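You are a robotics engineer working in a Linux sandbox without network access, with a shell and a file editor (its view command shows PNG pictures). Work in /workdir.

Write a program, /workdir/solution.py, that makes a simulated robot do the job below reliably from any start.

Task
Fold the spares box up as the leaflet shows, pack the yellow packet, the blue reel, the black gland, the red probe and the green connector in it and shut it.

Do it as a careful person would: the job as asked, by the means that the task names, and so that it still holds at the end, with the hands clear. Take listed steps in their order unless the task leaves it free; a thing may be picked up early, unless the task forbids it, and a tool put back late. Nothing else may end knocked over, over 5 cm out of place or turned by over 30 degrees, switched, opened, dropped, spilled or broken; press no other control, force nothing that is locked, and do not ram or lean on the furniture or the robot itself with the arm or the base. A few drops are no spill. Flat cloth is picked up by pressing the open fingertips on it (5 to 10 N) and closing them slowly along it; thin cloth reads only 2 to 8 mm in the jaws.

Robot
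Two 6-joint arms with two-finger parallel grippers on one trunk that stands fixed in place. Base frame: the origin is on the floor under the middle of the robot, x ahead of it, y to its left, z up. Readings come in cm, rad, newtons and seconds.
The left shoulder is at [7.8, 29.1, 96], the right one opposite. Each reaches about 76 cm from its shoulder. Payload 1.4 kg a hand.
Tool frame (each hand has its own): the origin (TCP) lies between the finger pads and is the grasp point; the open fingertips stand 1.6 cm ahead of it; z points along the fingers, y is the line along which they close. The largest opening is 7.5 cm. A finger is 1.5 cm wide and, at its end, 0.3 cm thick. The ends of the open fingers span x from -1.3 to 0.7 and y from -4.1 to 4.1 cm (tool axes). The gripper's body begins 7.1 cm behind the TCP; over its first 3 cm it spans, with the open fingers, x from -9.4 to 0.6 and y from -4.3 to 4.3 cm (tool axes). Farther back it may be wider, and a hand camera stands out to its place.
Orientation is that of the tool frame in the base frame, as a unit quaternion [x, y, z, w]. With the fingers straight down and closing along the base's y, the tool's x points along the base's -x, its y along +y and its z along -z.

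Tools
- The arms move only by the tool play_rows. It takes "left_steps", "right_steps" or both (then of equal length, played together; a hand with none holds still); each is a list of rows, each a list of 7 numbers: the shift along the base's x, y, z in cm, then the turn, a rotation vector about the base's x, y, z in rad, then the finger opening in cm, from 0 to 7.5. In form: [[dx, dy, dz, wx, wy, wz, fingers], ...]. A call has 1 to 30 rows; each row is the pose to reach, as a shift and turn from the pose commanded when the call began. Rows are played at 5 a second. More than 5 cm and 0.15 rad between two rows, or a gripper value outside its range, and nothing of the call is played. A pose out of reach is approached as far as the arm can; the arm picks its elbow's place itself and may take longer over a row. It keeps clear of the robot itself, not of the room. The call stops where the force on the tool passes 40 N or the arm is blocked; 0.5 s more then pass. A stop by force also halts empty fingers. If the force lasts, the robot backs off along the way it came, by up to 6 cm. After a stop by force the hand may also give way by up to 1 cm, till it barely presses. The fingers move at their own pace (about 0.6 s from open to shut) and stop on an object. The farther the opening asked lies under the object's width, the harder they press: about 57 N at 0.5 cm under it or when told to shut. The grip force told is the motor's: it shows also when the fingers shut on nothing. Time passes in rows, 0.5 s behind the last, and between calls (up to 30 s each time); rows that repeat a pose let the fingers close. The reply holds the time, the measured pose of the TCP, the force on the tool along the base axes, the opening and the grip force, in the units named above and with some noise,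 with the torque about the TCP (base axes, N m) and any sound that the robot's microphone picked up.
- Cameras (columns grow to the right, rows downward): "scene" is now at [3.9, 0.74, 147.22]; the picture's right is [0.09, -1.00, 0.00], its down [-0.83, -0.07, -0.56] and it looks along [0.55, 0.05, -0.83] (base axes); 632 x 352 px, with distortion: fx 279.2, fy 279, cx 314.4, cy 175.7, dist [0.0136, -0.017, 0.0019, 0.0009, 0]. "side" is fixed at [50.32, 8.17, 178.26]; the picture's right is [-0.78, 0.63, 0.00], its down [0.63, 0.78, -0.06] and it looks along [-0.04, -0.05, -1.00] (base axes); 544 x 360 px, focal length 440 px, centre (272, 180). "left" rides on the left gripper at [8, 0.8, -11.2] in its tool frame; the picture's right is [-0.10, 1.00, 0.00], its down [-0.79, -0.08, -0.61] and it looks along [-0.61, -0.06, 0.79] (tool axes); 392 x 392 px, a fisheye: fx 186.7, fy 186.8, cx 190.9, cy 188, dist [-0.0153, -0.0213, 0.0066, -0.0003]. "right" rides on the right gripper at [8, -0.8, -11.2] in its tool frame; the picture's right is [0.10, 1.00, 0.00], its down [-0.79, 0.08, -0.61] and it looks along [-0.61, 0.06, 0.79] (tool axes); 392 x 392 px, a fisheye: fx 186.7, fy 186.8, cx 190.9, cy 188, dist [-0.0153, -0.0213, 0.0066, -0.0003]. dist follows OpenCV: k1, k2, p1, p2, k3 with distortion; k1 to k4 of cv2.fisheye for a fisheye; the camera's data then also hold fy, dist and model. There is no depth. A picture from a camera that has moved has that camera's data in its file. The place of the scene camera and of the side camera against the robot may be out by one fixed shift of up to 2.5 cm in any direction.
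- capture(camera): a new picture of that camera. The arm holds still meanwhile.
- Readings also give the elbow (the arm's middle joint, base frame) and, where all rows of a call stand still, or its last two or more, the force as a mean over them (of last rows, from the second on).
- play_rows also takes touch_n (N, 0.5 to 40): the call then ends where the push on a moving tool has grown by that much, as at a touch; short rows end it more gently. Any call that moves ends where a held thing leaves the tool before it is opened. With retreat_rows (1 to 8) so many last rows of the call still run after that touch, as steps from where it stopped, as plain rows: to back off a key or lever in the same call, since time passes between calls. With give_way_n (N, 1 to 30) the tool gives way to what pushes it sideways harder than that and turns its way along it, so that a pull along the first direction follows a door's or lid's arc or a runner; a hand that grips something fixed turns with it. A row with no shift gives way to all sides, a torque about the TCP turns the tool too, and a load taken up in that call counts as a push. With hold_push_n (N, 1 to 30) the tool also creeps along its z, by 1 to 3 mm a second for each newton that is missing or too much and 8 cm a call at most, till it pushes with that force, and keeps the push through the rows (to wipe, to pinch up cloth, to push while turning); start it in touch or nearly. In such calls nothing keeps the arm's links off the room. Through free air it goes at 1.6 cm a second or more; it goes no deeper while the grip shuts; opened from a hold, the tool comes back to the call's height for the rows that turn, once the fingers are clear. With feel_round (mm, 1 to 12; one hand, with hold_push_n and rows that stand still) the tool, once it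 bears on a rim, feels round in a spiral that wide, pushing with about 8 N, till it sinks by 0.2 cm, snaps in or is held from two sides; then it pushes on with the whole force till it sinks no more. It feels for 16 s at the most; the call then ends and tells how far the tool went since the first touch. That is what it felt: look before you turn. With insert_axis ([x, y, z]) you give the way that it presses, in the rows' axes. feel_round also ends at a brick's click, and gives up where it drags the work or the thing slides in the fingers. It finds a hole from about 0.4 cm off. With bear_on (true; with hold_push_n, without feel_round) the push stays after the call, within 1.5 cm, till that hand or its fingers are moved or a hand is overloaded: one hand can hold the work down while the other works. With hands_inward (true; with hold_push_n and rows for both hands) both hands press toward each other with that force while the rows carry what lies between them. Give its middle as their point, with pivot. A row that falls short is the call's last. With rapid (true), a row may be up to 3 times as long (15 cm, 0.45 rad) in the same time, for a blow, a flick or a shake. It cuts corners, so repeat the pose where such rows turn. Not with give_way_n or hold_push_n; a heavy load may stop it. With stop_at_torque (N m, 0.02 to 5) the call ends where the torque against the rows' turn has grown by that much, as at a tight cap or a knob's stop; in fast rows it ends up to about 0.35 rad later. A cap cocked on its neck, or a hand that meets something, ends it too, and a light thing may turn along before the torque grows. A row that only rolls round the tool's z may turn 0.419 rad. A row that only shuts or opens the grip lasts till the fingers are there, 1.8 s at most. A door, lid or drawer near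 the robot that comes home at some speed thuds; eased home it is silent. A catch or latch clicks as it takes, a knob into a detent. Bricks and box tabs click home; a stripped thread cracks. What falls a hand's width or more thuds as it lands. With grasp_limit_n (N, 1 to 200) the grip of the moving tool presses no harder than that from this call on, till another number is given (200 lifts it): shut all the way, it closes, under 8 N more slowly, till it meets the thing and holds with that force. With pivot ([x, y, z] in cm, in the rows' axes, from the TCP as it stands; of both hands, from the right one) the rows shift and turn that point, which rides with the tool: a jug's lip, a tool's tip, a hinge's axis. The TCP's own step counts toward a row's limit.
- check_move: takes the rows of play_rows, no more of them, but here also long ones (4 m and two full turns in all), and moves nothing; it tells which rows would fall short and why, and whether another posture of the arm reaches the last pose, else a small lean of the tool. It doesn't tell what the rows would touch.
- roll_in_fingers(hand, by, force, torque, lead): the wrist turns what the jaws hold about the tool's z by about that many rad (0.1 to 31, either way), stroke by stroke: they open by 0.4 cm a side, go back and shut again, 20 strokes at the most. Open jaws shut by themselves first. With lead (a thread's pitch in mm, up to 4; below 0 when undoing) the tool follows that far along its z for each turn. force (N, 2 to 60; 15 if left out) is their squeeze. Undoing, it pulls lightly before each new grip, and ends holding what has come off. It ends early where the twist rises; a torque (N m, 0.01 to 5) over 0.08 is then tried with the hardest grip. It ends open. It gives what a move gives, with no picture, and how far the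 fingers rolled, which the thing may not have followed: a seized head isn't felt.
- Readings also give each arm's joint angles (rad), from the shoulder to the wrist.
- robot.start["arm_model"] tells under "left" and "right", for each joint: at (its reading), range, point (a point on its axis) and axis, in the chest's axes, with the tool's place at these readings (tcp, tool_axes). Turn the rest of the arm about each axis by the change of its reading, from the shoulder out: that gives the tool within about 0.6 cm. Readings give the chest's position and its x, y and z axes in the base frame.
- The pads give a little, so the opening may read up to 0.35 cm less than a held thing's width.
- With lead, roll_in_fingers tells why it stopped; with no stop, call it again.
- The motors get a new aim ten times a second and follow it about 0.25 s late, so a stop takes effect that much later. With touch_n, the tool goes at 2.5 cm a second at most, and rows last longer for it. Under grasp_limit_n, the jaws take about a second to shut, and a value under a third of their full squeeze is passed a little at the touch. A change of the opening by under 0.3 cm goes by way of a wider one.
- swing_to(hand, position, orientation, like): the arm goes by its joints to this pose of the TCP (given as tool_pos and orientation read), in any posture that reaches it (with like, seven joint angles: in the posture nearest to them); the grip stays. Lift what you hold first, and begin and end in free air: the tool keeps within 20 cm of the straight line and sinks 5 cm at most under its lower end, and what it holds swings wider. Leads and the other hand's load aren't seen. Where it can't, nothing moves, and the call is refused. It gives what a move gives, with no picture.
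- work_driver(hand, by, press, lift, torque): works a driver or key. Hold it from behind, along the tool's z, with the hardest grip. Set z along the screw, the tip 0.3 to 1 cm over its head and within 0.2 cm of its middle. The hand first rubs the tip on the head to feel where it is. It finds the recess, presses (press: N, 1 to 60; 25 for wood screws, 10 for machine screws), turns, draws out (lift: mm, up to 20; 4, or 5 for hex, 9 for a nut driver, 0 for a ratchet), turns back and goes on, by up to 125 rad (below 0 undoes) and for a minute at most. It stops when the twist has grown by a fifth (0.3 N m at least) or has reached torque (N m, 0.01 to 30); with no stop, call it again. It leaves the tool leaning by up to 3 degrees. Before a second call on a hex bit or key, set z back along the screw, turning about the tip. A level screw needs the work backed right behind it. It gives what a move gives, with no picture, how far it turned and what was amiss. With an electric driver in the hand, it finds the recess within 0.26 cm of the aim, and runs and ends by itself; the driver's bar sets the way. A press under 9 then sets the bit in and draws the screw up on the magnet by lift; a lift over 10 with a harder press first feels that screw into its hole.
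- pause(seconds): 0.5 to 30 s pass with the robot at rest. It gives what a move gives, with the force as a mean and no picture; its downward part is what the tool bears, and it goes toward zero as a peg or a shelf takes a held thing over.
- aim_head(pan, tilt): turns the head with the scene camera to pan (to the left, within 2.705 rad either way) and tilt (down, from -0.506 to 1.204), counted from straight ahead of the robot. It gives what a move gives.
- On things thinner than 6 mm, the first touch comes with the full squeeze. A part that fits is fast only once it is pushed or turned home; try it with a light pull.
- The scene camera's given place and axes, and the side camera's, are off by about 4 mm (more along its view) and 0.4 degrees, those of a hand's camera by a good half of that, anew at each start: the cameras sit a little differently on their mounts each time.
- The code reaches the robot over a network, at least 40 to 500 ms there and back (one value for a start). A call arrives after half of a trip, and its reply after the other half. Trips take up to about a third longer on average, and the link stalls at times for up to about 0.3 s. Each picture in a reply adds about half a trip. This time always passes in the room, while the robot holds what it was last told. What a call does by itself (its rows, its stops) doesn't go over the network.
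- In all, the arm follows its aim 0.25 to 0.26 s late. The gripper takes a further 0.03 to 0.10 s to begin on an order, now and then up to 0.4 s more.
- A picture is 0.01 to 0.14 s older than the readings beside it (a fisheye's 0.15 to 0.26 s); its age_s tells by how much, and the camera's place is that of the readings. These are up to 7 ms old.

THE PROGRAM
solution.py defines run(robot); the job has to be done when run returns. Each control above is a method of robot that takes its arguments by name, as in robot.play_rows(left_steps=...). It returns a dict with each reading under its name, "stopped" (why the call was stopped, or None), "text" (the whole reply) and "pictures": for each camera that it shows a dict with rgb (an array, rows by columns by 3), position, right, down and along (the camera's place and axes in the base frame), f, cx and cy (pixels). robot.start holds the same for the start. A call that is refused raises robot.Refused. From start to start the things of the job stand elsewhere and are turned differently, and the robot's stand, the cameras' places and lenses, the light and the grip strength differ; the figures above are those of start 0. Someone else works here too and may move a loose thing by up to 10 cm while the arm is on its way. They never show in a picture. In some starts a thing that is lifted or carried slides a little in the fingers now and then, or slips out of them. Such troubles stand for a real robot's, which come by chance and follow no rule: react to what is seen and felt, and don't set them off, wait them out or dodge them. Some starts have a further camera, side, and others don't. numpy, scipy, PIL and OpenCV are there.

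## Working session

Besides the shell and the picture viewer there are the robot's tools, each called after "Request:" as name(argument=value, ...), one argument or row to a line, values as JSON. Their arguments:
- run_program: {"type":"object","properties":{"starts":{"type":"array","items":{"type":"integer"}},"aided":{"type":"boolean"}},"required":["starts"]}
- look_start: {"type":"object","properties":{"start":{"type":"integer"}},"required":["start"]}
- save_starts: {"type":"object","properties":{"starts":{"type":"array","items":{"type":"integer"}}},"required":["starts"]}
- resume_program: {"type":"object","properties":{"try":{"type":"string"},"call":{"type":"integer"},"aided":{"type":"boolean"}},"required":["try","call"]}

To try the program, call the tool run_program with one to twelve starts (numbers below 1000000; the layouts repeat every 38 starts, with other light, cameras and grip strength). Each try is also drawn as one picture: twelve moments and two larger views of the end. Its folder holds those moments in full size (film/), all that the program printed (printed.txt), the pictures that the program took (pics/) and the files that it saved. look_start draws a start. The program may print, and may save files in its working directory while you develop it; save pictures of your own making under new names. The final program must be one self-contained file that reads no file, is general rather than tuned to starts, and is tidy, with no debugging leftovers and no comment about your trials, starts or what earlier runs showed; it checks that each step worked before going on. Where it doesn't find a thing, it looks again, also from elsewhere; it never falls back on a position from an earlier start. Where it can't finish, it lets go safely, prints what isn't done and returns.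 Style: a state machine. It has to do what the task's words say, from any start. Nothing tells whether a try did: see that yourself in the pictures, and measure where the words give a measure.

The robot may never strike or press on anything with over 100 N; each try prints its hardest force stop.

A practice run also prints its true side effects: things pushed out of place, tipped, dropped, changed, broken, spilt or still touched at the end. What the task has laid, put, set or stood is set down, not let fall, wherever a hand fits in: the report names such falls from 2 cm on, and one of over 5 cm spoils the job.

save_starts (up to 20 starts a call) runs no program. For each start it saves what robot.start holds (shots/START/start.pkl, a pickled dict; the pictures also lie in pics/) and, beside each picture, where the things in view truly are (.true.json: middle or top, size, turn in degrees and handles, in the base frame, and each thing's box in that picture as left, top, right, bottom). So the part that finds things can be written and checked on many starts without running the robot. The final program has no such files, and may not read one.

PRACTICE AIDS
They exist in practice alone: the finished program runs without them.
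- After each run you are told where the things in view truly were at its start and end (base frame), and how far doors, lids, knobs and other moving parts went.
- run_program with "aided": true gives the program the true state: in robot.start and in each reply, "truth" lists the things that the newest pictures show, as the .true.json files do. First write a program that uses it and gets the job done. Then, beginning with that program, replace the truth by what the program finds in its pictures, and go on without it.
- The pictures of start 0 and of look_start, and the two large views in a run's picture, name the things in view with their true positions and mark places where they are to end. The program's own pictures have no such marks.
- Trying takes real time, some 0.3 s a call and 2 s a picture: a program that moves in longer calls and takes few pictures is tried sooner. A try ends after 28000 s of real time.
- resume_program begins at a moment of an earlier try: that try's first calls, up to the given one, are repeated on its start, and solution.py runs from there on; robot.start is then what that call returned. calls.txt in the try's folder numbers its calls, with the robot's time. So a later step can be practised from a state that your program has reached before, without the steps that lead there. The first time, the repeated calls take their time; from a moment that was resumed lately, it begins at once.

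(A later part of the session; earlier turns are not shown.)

```bash
cd /workdir; ls; wc -l p/*.py src/devjob.py solution.py; cat build.sh
```

```text
an1.py
an10.py
an11.py
an12.py
an13.py
an14.py
an15.py
an16.py
an2.py
an3.py
an4.py
an5.py
an6.py
an7.py
an8.py
an9.py
avg.npy
build.sh
cal
e1.py
fake.py
fing.py
ov.py
p
pics
pr.sh
rect.py
runs
shots
solution.py
src
start0
t1.py
t2.py
tools.py
top.txt
v
var0
  119 p/1_geo.py
  343 p/2_arm.py
  107 p/3_box.py
  171 p/4_see.py
   60 p/5_cal.py
  127 p/6_bench.py
  330 p/7_hands.py
  250 p/8_job.py
  105 src/devjob.py
   33 solution.py
 1645 total
#!/bin/sh
cat /workdir/p/[0-9]*.py > /workdir/src/final.py
```

```bash
cd /workdir; cat p/1_geo.py p/2_arm.py
```

```text
"""Folds the spares box as its leaflet shows, packs five parts in it and shuts it.

Lengths are in cm, forces in N and angles in degrees (joints and rotation vectors in rad).
The box frame has its origin under the middle of the base, X toward the right side and Y toward the lid.
"""
import re
from collections import Counter
from dataclasses import dataclass, field, replace
from enum import Enum
from functools import partial
from itertools import product

import cv2
import numpy as np
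from scipy.spatial import cKDTree
from scipy.spatial.transform import Rotation

TABLE = 72.0
CARD = 0.28


class Stopped(Exception):
    """A move was cut short: the hands have to back off and the step be judged anew."""


class Stuck(Exception):
    """A step cannot be done."""


# ------------------------------------------------------------------ geometry

X, Y, Z = np.eye(3)


def vec(*values):
    return np.array(values, float)


def norm(v):
    return np.linalg.norm(v, axis=-1)


def unit(v):
    return v / (norm(v)[..., None] + 1e-12)


def sind(angle):
    return np.sin(np.radians(angle))


def cosd(angle):
    return np.cos(np.radians(angle))


def bearing(v):
    return np.degrees(np.arctan2(v[1], v[0]))


def wrap(angle):
    return (angle + 180) % 360 - 180


def rotation(vector):
    return cv2.Rodrigues(np.array(vector, float))[0]


def turn(axis, angle):
    return rotation(unit(axis) * np.radians(angle))


def rotvec(R):
    return Rotation.from_matrix(R).as_rotvec()


def pose(R=None, position=(0, 0, 0)):
    T = np.eye(4)
    T[:3, 3] = position
    if R is not None:
        T[:3, :3] = R
    return T


def table_pose(x, y, yaw):
    return pose(turn(Z, yaw), (x, y, TABLE))


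def inverse(T):
    return pose(T[:3, :3].T, -T[:3, :3].T @ T[:3, 3])


def apply(T, points):
    return np.asarray(points, float) @ T[:3, :3].T + T[:3, 3]


def nudge(change):
    """The pose change made of a shift and a rotation vector."""
    return pose(rotation(change[3:6]), change[:3])


def difference(A, B):
    """The shift and the rotation vector from pose A to pose B."""
    return np.r_[B[:3, 3] - A[:3, 3], rotvec(B[:3, :3] @ A[:3, :3].T)]


def blend(A, B, share):
    change = difference(A, B) * share
    return pose(rotation(change[3:]) @ A[:3, :3], A[:3, 3] + change[:3])


def tool_axes(along, closing):
    """The orientation with the fingers pointing along one direction and closing along the other."""
    z = unit(along)
    y = unit(closing - z * (closing @ z))
    return np.array([np.cross(y, z), y, z]).T


def facing(azimuth, tilt=0, lean=0):
    """Fingers down, camera behind them as seen along the azimuth; tilt lifts them forward, lean sideways."""
    return turn(Z, azimuth) @ turn(Y, -tilt) @ turn(X, lean) @ np.diag([-1.0, 1.0, -1.0])


# ------------------------------------------------------------------ arms

JOINT_LOW = vec(-2.583, -1.536, 0.035, -1.536, 0.035, -2.059)
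JOINT_HIGH = vec(3.019, 2.059, 3.054, 1.536, 3.107, 2.059)
SERVO_STIFFNESS = vec(80, 80, 80, 10, 10, 10)                    # N m per rad
JOINT_FLEX = np.radians([0.15, 0.04, 0.06, 0.48, 0.48, 0.48])    # rad per N m, unseen by the motors
WIDE = 7.5
TIP = vec(0.15, 0, 1.58)


def lattice(xs, ys, zs):
    return np.array(list(product(xs, ys, zs)), float)


# The hand above its fingers, as centres of small balls in the tool frame.
HAND = np.vstack([lattice((-8.4, -6.4, -4.4, -2.4, -0.4), (-3.5, -1.2, 1.2, 3.5), (-8, -10)),
                  lattice((-6.4, -2.4), (-2, 2), (-12, -14.5, -17, -19.5)),
                  lattice((7.5, 9), (-1, 1), (-11, -13)), lattice((0, 2.5, 5), (0,), (-14,)),
                  lattice((-5, -7), (0,), (-5.5,))])
HAND_AND_FINGERS = np.vstack([HAND, lattice((-0.3,), (0,), (1, -1, -3, -5)), lattice((-2.5,), (0,), (-2.5, -5))])


def finger_section(back):
    """The corners of the shut fingers that far behind their tips, from TIP."""
    half = np.interp(back, (0, 1.58, 3.58, 7.1), (0.3, 0.7, 1.3, 2.3))
    slant = np.interp(back, (0, 1.58, 4.1, 5.8, 7.1), (-0.4, -2, -4, -6, -9.5))
    return lattice((0.7, slant), (half, -half), (TIP[2] - back,)) - TIP


FINGERS = np.vstack([finger_section(back) for back in np.arange(0, 7.1, 0.2)])


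@dataclass
class Way:
    """A waypoint: the true tool pose, the opening and the force to exert at a point of the tool."""
    pose: np.ndarray
    gap: float = None
    push: np.ndarray = field(default_factory=lambda: np.zeros(3))
    at: np.ndarray = field(default_factory=TIP.copy)

    @classmethod
    def to(cls, point, R, gap=None, push=(0, 0, 0), at=TIP):
        return cls(pose(R, point - R @ at), gap, np.array(push, float), at)

    def moved(self, shift, gap=None):
        """The same waypoint, shifted and without force."""
        return Way(pose(None, shift) @ self.pose, self.gap if gap is None else gap, at=self.at)

    @property
    def point(self):
        return apply(self.pose, self.at)


class Chain:
    """The kinematics of one arm as its motors see it."""

    def __init__(self, model, side):
        moving = [0, 1, 3, 4, 5, 6]
        chest = pose(None, (0, 0, 96))
        u, _, vt = np.linalg.svd(np.array(model['tool_axes']).T)
        self.side = side
        self.shoulder = vec(6, 30 * side, 96)
        self.zero = np.array(model['at'])[moving]
        self.points = apply(chest, np.array(model['point'])[moving])
        self.axes = unit(np.array(model['axis'])[moving])
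        self.tool = chest @ pose(u @ vt, model['tcp'])

    def forward(self, q):
        """The tool pose and each joint's place and axis."""
        T, points, axes = np.eye(4), [], []
        for point, axis, angle in zip(self.points, self.axes, q - self.zero):
            points.append(apply(T, point))
            axes.append(T[:3, :3] @ axis)
            R = rotation(axis * angle)
            T = T @ pose(R, point - R @ point)
        return T @ self.tool, np.array(points), np.array(axes)

    def backward(self, T):
        """The joint angles for tool poses, and how much reach is left over."""
        x, y, z, p = (T[..., :3, k] for k in range(4))
        wrist = p - 16.63 * z - 4.4 * x - self.shoulder
        azimuth = np.arctan2(wrist[..., 1], wrist[..., 0])
        c, s = np.cos(azimuth), np.sin(azimuth)
        pitch = np.arctan2(-z[..., 2], z[..., 0] * c + z[..., 1] * s)
        pitch = np.where(pitch < -np.pi / 2, pitch + 2 * np.pi, pitch)
        out = np.hypot(wrist[..., 0], wrist[..., 1]) - 2 - 7.4 * np.cos(pitch)
        up = wrist[..., 2] + 7.4 * np.sin(pitch)
        upper, fore, span = 26.4, 25.22, np.hypot(out, up)
        bend = np.arccos(np.clip((span ** 2 - upper ** 2 - fore ** 2) / (2 * upper * fore), -1, 1))
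        shoulder = np.pi / 2 - np.arctan2(up, out) - np.arctan2(fore * np.sin(bend), upper + fore * np.cos(bend))
        elbow = bend + 0.2402
        yaw = np.arcsin(np.clip(z[..., 1] * c - z[..., 0] * s, -1, 1))
        normal = np.stack([np.sin(pitch) * c, np.sin(pitch) * s, np.cos(pitch)], -1)
        roll = np.arctan2((y * normal).sum(-1), -(x * normal).sum(-1))
        q = np.stack([-self.side * azimuth, shoulder, elbow, pitch + np.pi / 2 - shoulder - elbow,
                      np.pi / 2 + self.side * yaw, -self.side * roll], -1)
        return q, np.minimum(upper + fore - span, 15 * np.minimum(q - JOINT_LOW, JOINT_HIGH - q).min(-1))

    def torques(self, q, loads):
        """The joint torques in N m from loads given as (link, point, force)."""
        _, points, axes = self.forward(q)
        return sum((axes * np.cross(point - points, force)).sum(1) * (np.arange(6) <= link)
                   for link, point, force in loads) / 100

    def flex(self, q, push, at):
        """How far the links bend under their weight and under a push of the tool."""
        T, points, _ = self.forward(q)
        return JOINT_FLEX * self.torques(q, [(1, points[1:3].mean(0), -14.7 * Z), (2, points[2:4].mean(0), -9.8 * Z),
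                                             (3, points[4], -7.8 * Z), (5, apply(T, (-3, 0, -10)), -8.8 * Z),
                                             (5, apply(T, at), -push)])

    def displaced(self, T, q, change):
        return self.forward(q + change)[0] @ inverse(self.forward(q)[0]) @ T


class Arm:
    """One arm, moved in true poses: its calibration, its give and its friction are made up for here."""

    # The likely size of its errors: six joint offsets, the camera's mount, the shoulder's place and tilt.
    ERRORS = np.r_[np.radians([1, 1, 1, 2.5, 2.5, 2.5]), 0.3, 0.3, 0.4, np.radians([0.3] * 3), [1.5] * 3,
                   np.radians([1, 1])]

    def __init__(self, rig, name, side):
        self.rig, self.name, self.side = rig, name, side
        self.chain = Chain(rig.readings['arm_model'][name], side)
        self.set_errors(np.zeros(len(self.ERRORS)))
        self.trim = np.zeros(6)
        self.command, self.opening = self.reading(), min(WIDE, self.gap)
        self.adrift = True      # the commanded pose is only roughly known
        self.other = None

    def set_errors(self, errors):
        shoulder = pose(None, self.chain.shoulder)
        self.offsets, self.mount = errors[:6], nudge(errors[6:12])
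        self.base = shoulder @ nudge(np.r_[errors[12:], 0]) @ inverse(shoulder)

    def read(self, what):
        return self.rig.readings[f'{self.name}_{what}']

    @property
    def gap(self):
        return self.read('finger_gap')

    def reading(self):
        return pose(Rotation.from_quat(self.read('orientation')).as_matrix(), self.read('tool_pos'))

    def pose(self, push=np.zeros(3), reading=None):
        """Where the tool truly is."""
        T = self.reading() if reading is None else reading
        q = self.chain.backward(T)[0]
        return self.base @ self.chain.displaced(T, q, self.offsets + self.chain.flex(q, push, TIP))

    def joints(self, T):
        return self.chain.backward(inverse(self.base) @ T)[0]

    def aim(self, way):
        """The pose to command so that the tool comes to the waypoint and pushes as asked."""
        T, q = inverse(self.base) @ way.pose, self.joints(way.pose)
        load = self.chain.torques(q, [(5, apply(T, way.at), way.push)])
        change = self.trim - self.offsets - self.chain.flex(q, way.push, way.at) + load / SERVO_STIFFNESS
        return self.chain.displaced(T, q, change)

    def margin(self, ways):
        """The least room left by reach, joint ranges, the robot's body, table, leaflet and the other hand."""
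        poses = np.array([way.pose for way in ways])
        margin = self.chain.backward(inverse(self.base) @ poses)[1].min()
        if margin < -1:
            return margin
        margin = min(margin, self.chain.backward(np.array([self.aim(way) for way in ways]))[1].min())
        hand = np.vstack([apply(T, HAND) for T in poses])
        x, y, z = hand.T
        margin = min(margin, np.maximum(x - 17.5, z - 91).min(), z.min() - TABLE - 1.5,
                     (np.interp(y, *self.rig.horizon) + 0.2 * (z - TABLE) - x).min())
        mine = np.vstack([apply(T, HAND_AND_FINGERS) for T in poses])
        return min(margin, norm(mine[:, None] - apply(self.other.pose(), HAND_AND_FINGERS)).min() - 2.5)

    def choose(self, plan, options, enough=1.5):
        """The first option whose waypoints leave enough room, or else the one that leaves most."""
        self.trim = np.zeros(6)
        best, most = None, -np.inf
        for option in options:
            margin = self.margin(plan(*option))
            if margin > most:
                best, most = option, margin
            if most >= enough:
                break
        return best, most

    def plan(self, plan, options, enough=1.5):
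        return plan(*self.choose(plan, options, enough)[0])

    def go(self, *ways, **options):
        return self.rig.move({self: ways}, **options)

    def grip(self, gap, **options):
        """Moves only the fingers."""
        return self.rig.move({self: [Way(None, gap)]}, **options)

    def settle(self, way):
        """Goes to a waypoint in free air and trims away what friction leaves."""
        self.go(way, hold=1)
        for _ in range(4):
            T = self.pose()
            if norm(apply(T, way.at) - way.point) < 0.15 and norm(difference(T, way.pose)[3:]) < 0.02:
                break
            self.trim = np.clip(self.trim + 0.8 * (self.joints(way.pose) - self.joints(T)), -0.04, 0.04)
            self.go(way, hold=1)

    def press(self, way):
        """Sets the fingertips down at the waypoint and leaves them pushing."""
        self.travel(way.moved(8 * Z))
        self.settle(way.moved(0.8 * Z))
        self.go(way.moved(-0.5 * Z), way, step=0.4, hold=1, grasp_limit_n=200)

    def rise(self, gap=None):
        self.trim = np.zeros(6)
        way = Way(self.pose())
        self.go(way.moved(0.8 * Z, gap), way.moved(8 * Z))

    def resync(self):
        """Makes the commanded pose known again; for free air."""
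        self.command = T = self.reading()
        try:
            self.rig.take(self.rig.robot.swing_to(
                hand=self.name, position=T[:3, 3].tolist(), like=self.read('joint angles'),
                orientation=Rotation.from_matrix(T[:3, :3]).as_quat().tolist()))
            self.adrift = False
        except self.rig.robot.Refused:
            pass

    def aloft(self, T, height):
        """The pose lifted to the height and tilted as far as it takes to stay in reach."""
        T = pose(None, Z * max(0, height - apply(T, TIP)[2])) @ T
        for _ in range(14):
            if self.chain.backward(inverse(self.base) @ T)[1] > 1.2:
                break
            outward = unit((T[:3, 3] - self.chain.shoulder) * (1, 1, 0))
            T = pose(rotation(np.cross(outward, Z) * 0.05) @ T[:3, :3], T[:3, 3])
        return T

    def route(self, way, height):
        """Waypoints up, across by the joints and down to the goal."""
        self.trim = np.zeros(6)
        start, end = self.aloft(self.pose(), height), self.aloft(way.pose, height)
        first, last = self.joints(start), self.joints(end)
        shares = np.linspace(0, 1, int(np.abs(last - first).max() / 0.25) + 2)[1:-1]
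        between = [self.aloft(self.base @ self.chain.forward(first + (last - first) * share)[0], height)
                   for share in shares]
        return [Way(T) for T in (start, *between)] + [Way(end, way.gap), way]

    def travel(self, way, height=None):
        self.rig.travel({self: way}, height)


class Rig:
    """The robot: its readings, its two arms and its cameras."""

    def __init__(self, robot):
        self.robot, self.readings = robot, dict(robot.start)
        self.arms = self.left, self.right = Arm(self, 'left', 1), Arm(self, 'right', -1)
        self.left.other, self.right.other = self.right, self.left
        self.head = np.eye(4)
        self.headroom = TABLE + 12      # fingertips at this height pass over all that is on the table
        self.horizon = [0], [np.inf]    # for each y, the x at which the leaflet stands
        self.clicks = 0

    def take(self, reply):
        self.readings.update(reply)
        self.clicks += len(re.findall('click', reply['text'].lower()))
        return reply

    def pause(self, seconds):
        self.take(self.robot.pause(seconds=seconds))

    def view(self, arm=None):
        """A new picture from a hand's camera, or else from the head's."""
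        camera = arm.name if arm else 'scene'
        view = View(self.take(self.robot.capture(camera=camera))['pictures'][camera], arm)
        view.pose = self.camera_pose(view)
        return view

    def camera_pose(self, view):
        if view.arm is None:
            return view.nominal @ self.head
        return view.arm.pose(reading=view.reading) @ view.arm.mount @ inverse(view.reading) @ view.nominal

    def travel(self, goals, height=None):
        routes = {}
        for arm, way in goals.items():
            routes[arm] = arm.route(way, height or self.headroom)
            if arm.adrift:
                arm.go(routes[arm][0], hold=1)
                arm.resync()
        self.move(routes, step=4)

    @staticmethod
    def rows(paths, step, ramp):
        """Cuts paths into rows short enough to be played: the waypoint's number and each arm's pose and opening."""
        rows, now = [], {arm: (arm.command, arm.opening) for arm in paths}
        for number in range(max(len(path) for path in paths.values())):
            goal, count = {}, 1
            for arm, path in paths.items():
                way, (T, gap) = path[min(number, len(path) - 1)], now[arm]
                goal[arm] = (T if way.pose is None else arm.aim(way), gap if way.gap is None else way.gap)
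                change = difference(T, goal[arm][0])
                count = max(count, norm(change[:3]) / step, norm(change[3:]) / 0.135,
                            ramp * abs(goal[arm][1] - gap) / 0.9)
            for share in np.linspace(0, 1, int(np.ceil(count)) + 1)[1:]:
                row = {}
                for arm in paths:
                    gap = now[arm][1] + (goal[arm][1] - now[arm][1]) * (share if ramp else 1)
                    last = rows[-1][1][arm][1] if rows else arm.opening
                    # A very small change of the opening would go by way of a wider one.
                    row[arm] = (blend(now[arm][0], goal[arm][0], share), last if abs(gap - last) < 0.33 else gap)
                rows.append((number, row))
            now = goal
        return rows

    def move(self, paths, step=3.0, hold=0, ramp=False, **options):
        """Plays the arms' paths together. Returns the number of the waypoint at which a held thing
        left the fingers, or None; raises Stopped when a hand ran into something."""
        rows = self.rows(paths, step, ramp)
        rows += rows[-1:] * hold
        for start in range(0, len(rows), 30):
            part = rows[start:start + 30]
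            steps = {f'{arm.name}_steps': [[*difference(arm.command, row[arm][0]).tolist(),
                                            float(np.clip(row[arm][1], 0, WIDE))] for _, row in part] for arm in paths}
            reply = self.take(self.robot.play_rows(**steps, **options))
            for arm in paths:
                arm.command, arm.opening = part[-1][1][arm]
                arm.adrift |= any('reach' in key for key in reply)
            if reply['stopped']:
                found = re.search(r'row (\d+)', reply['stopped'])
                number, row = part[min(int(found.group(1)), len(part)) - 1 if found else -1]
                for arm in self.arms:
                    arm.command, arm.adrift = arm.reading(), True
                    arm.opening = row[arm][1] if arm in row else arm.opening
                if 'left the tool' in reply['stopped']:
                    return number
                raise Stopped(reply['stopped'])
        return None
```

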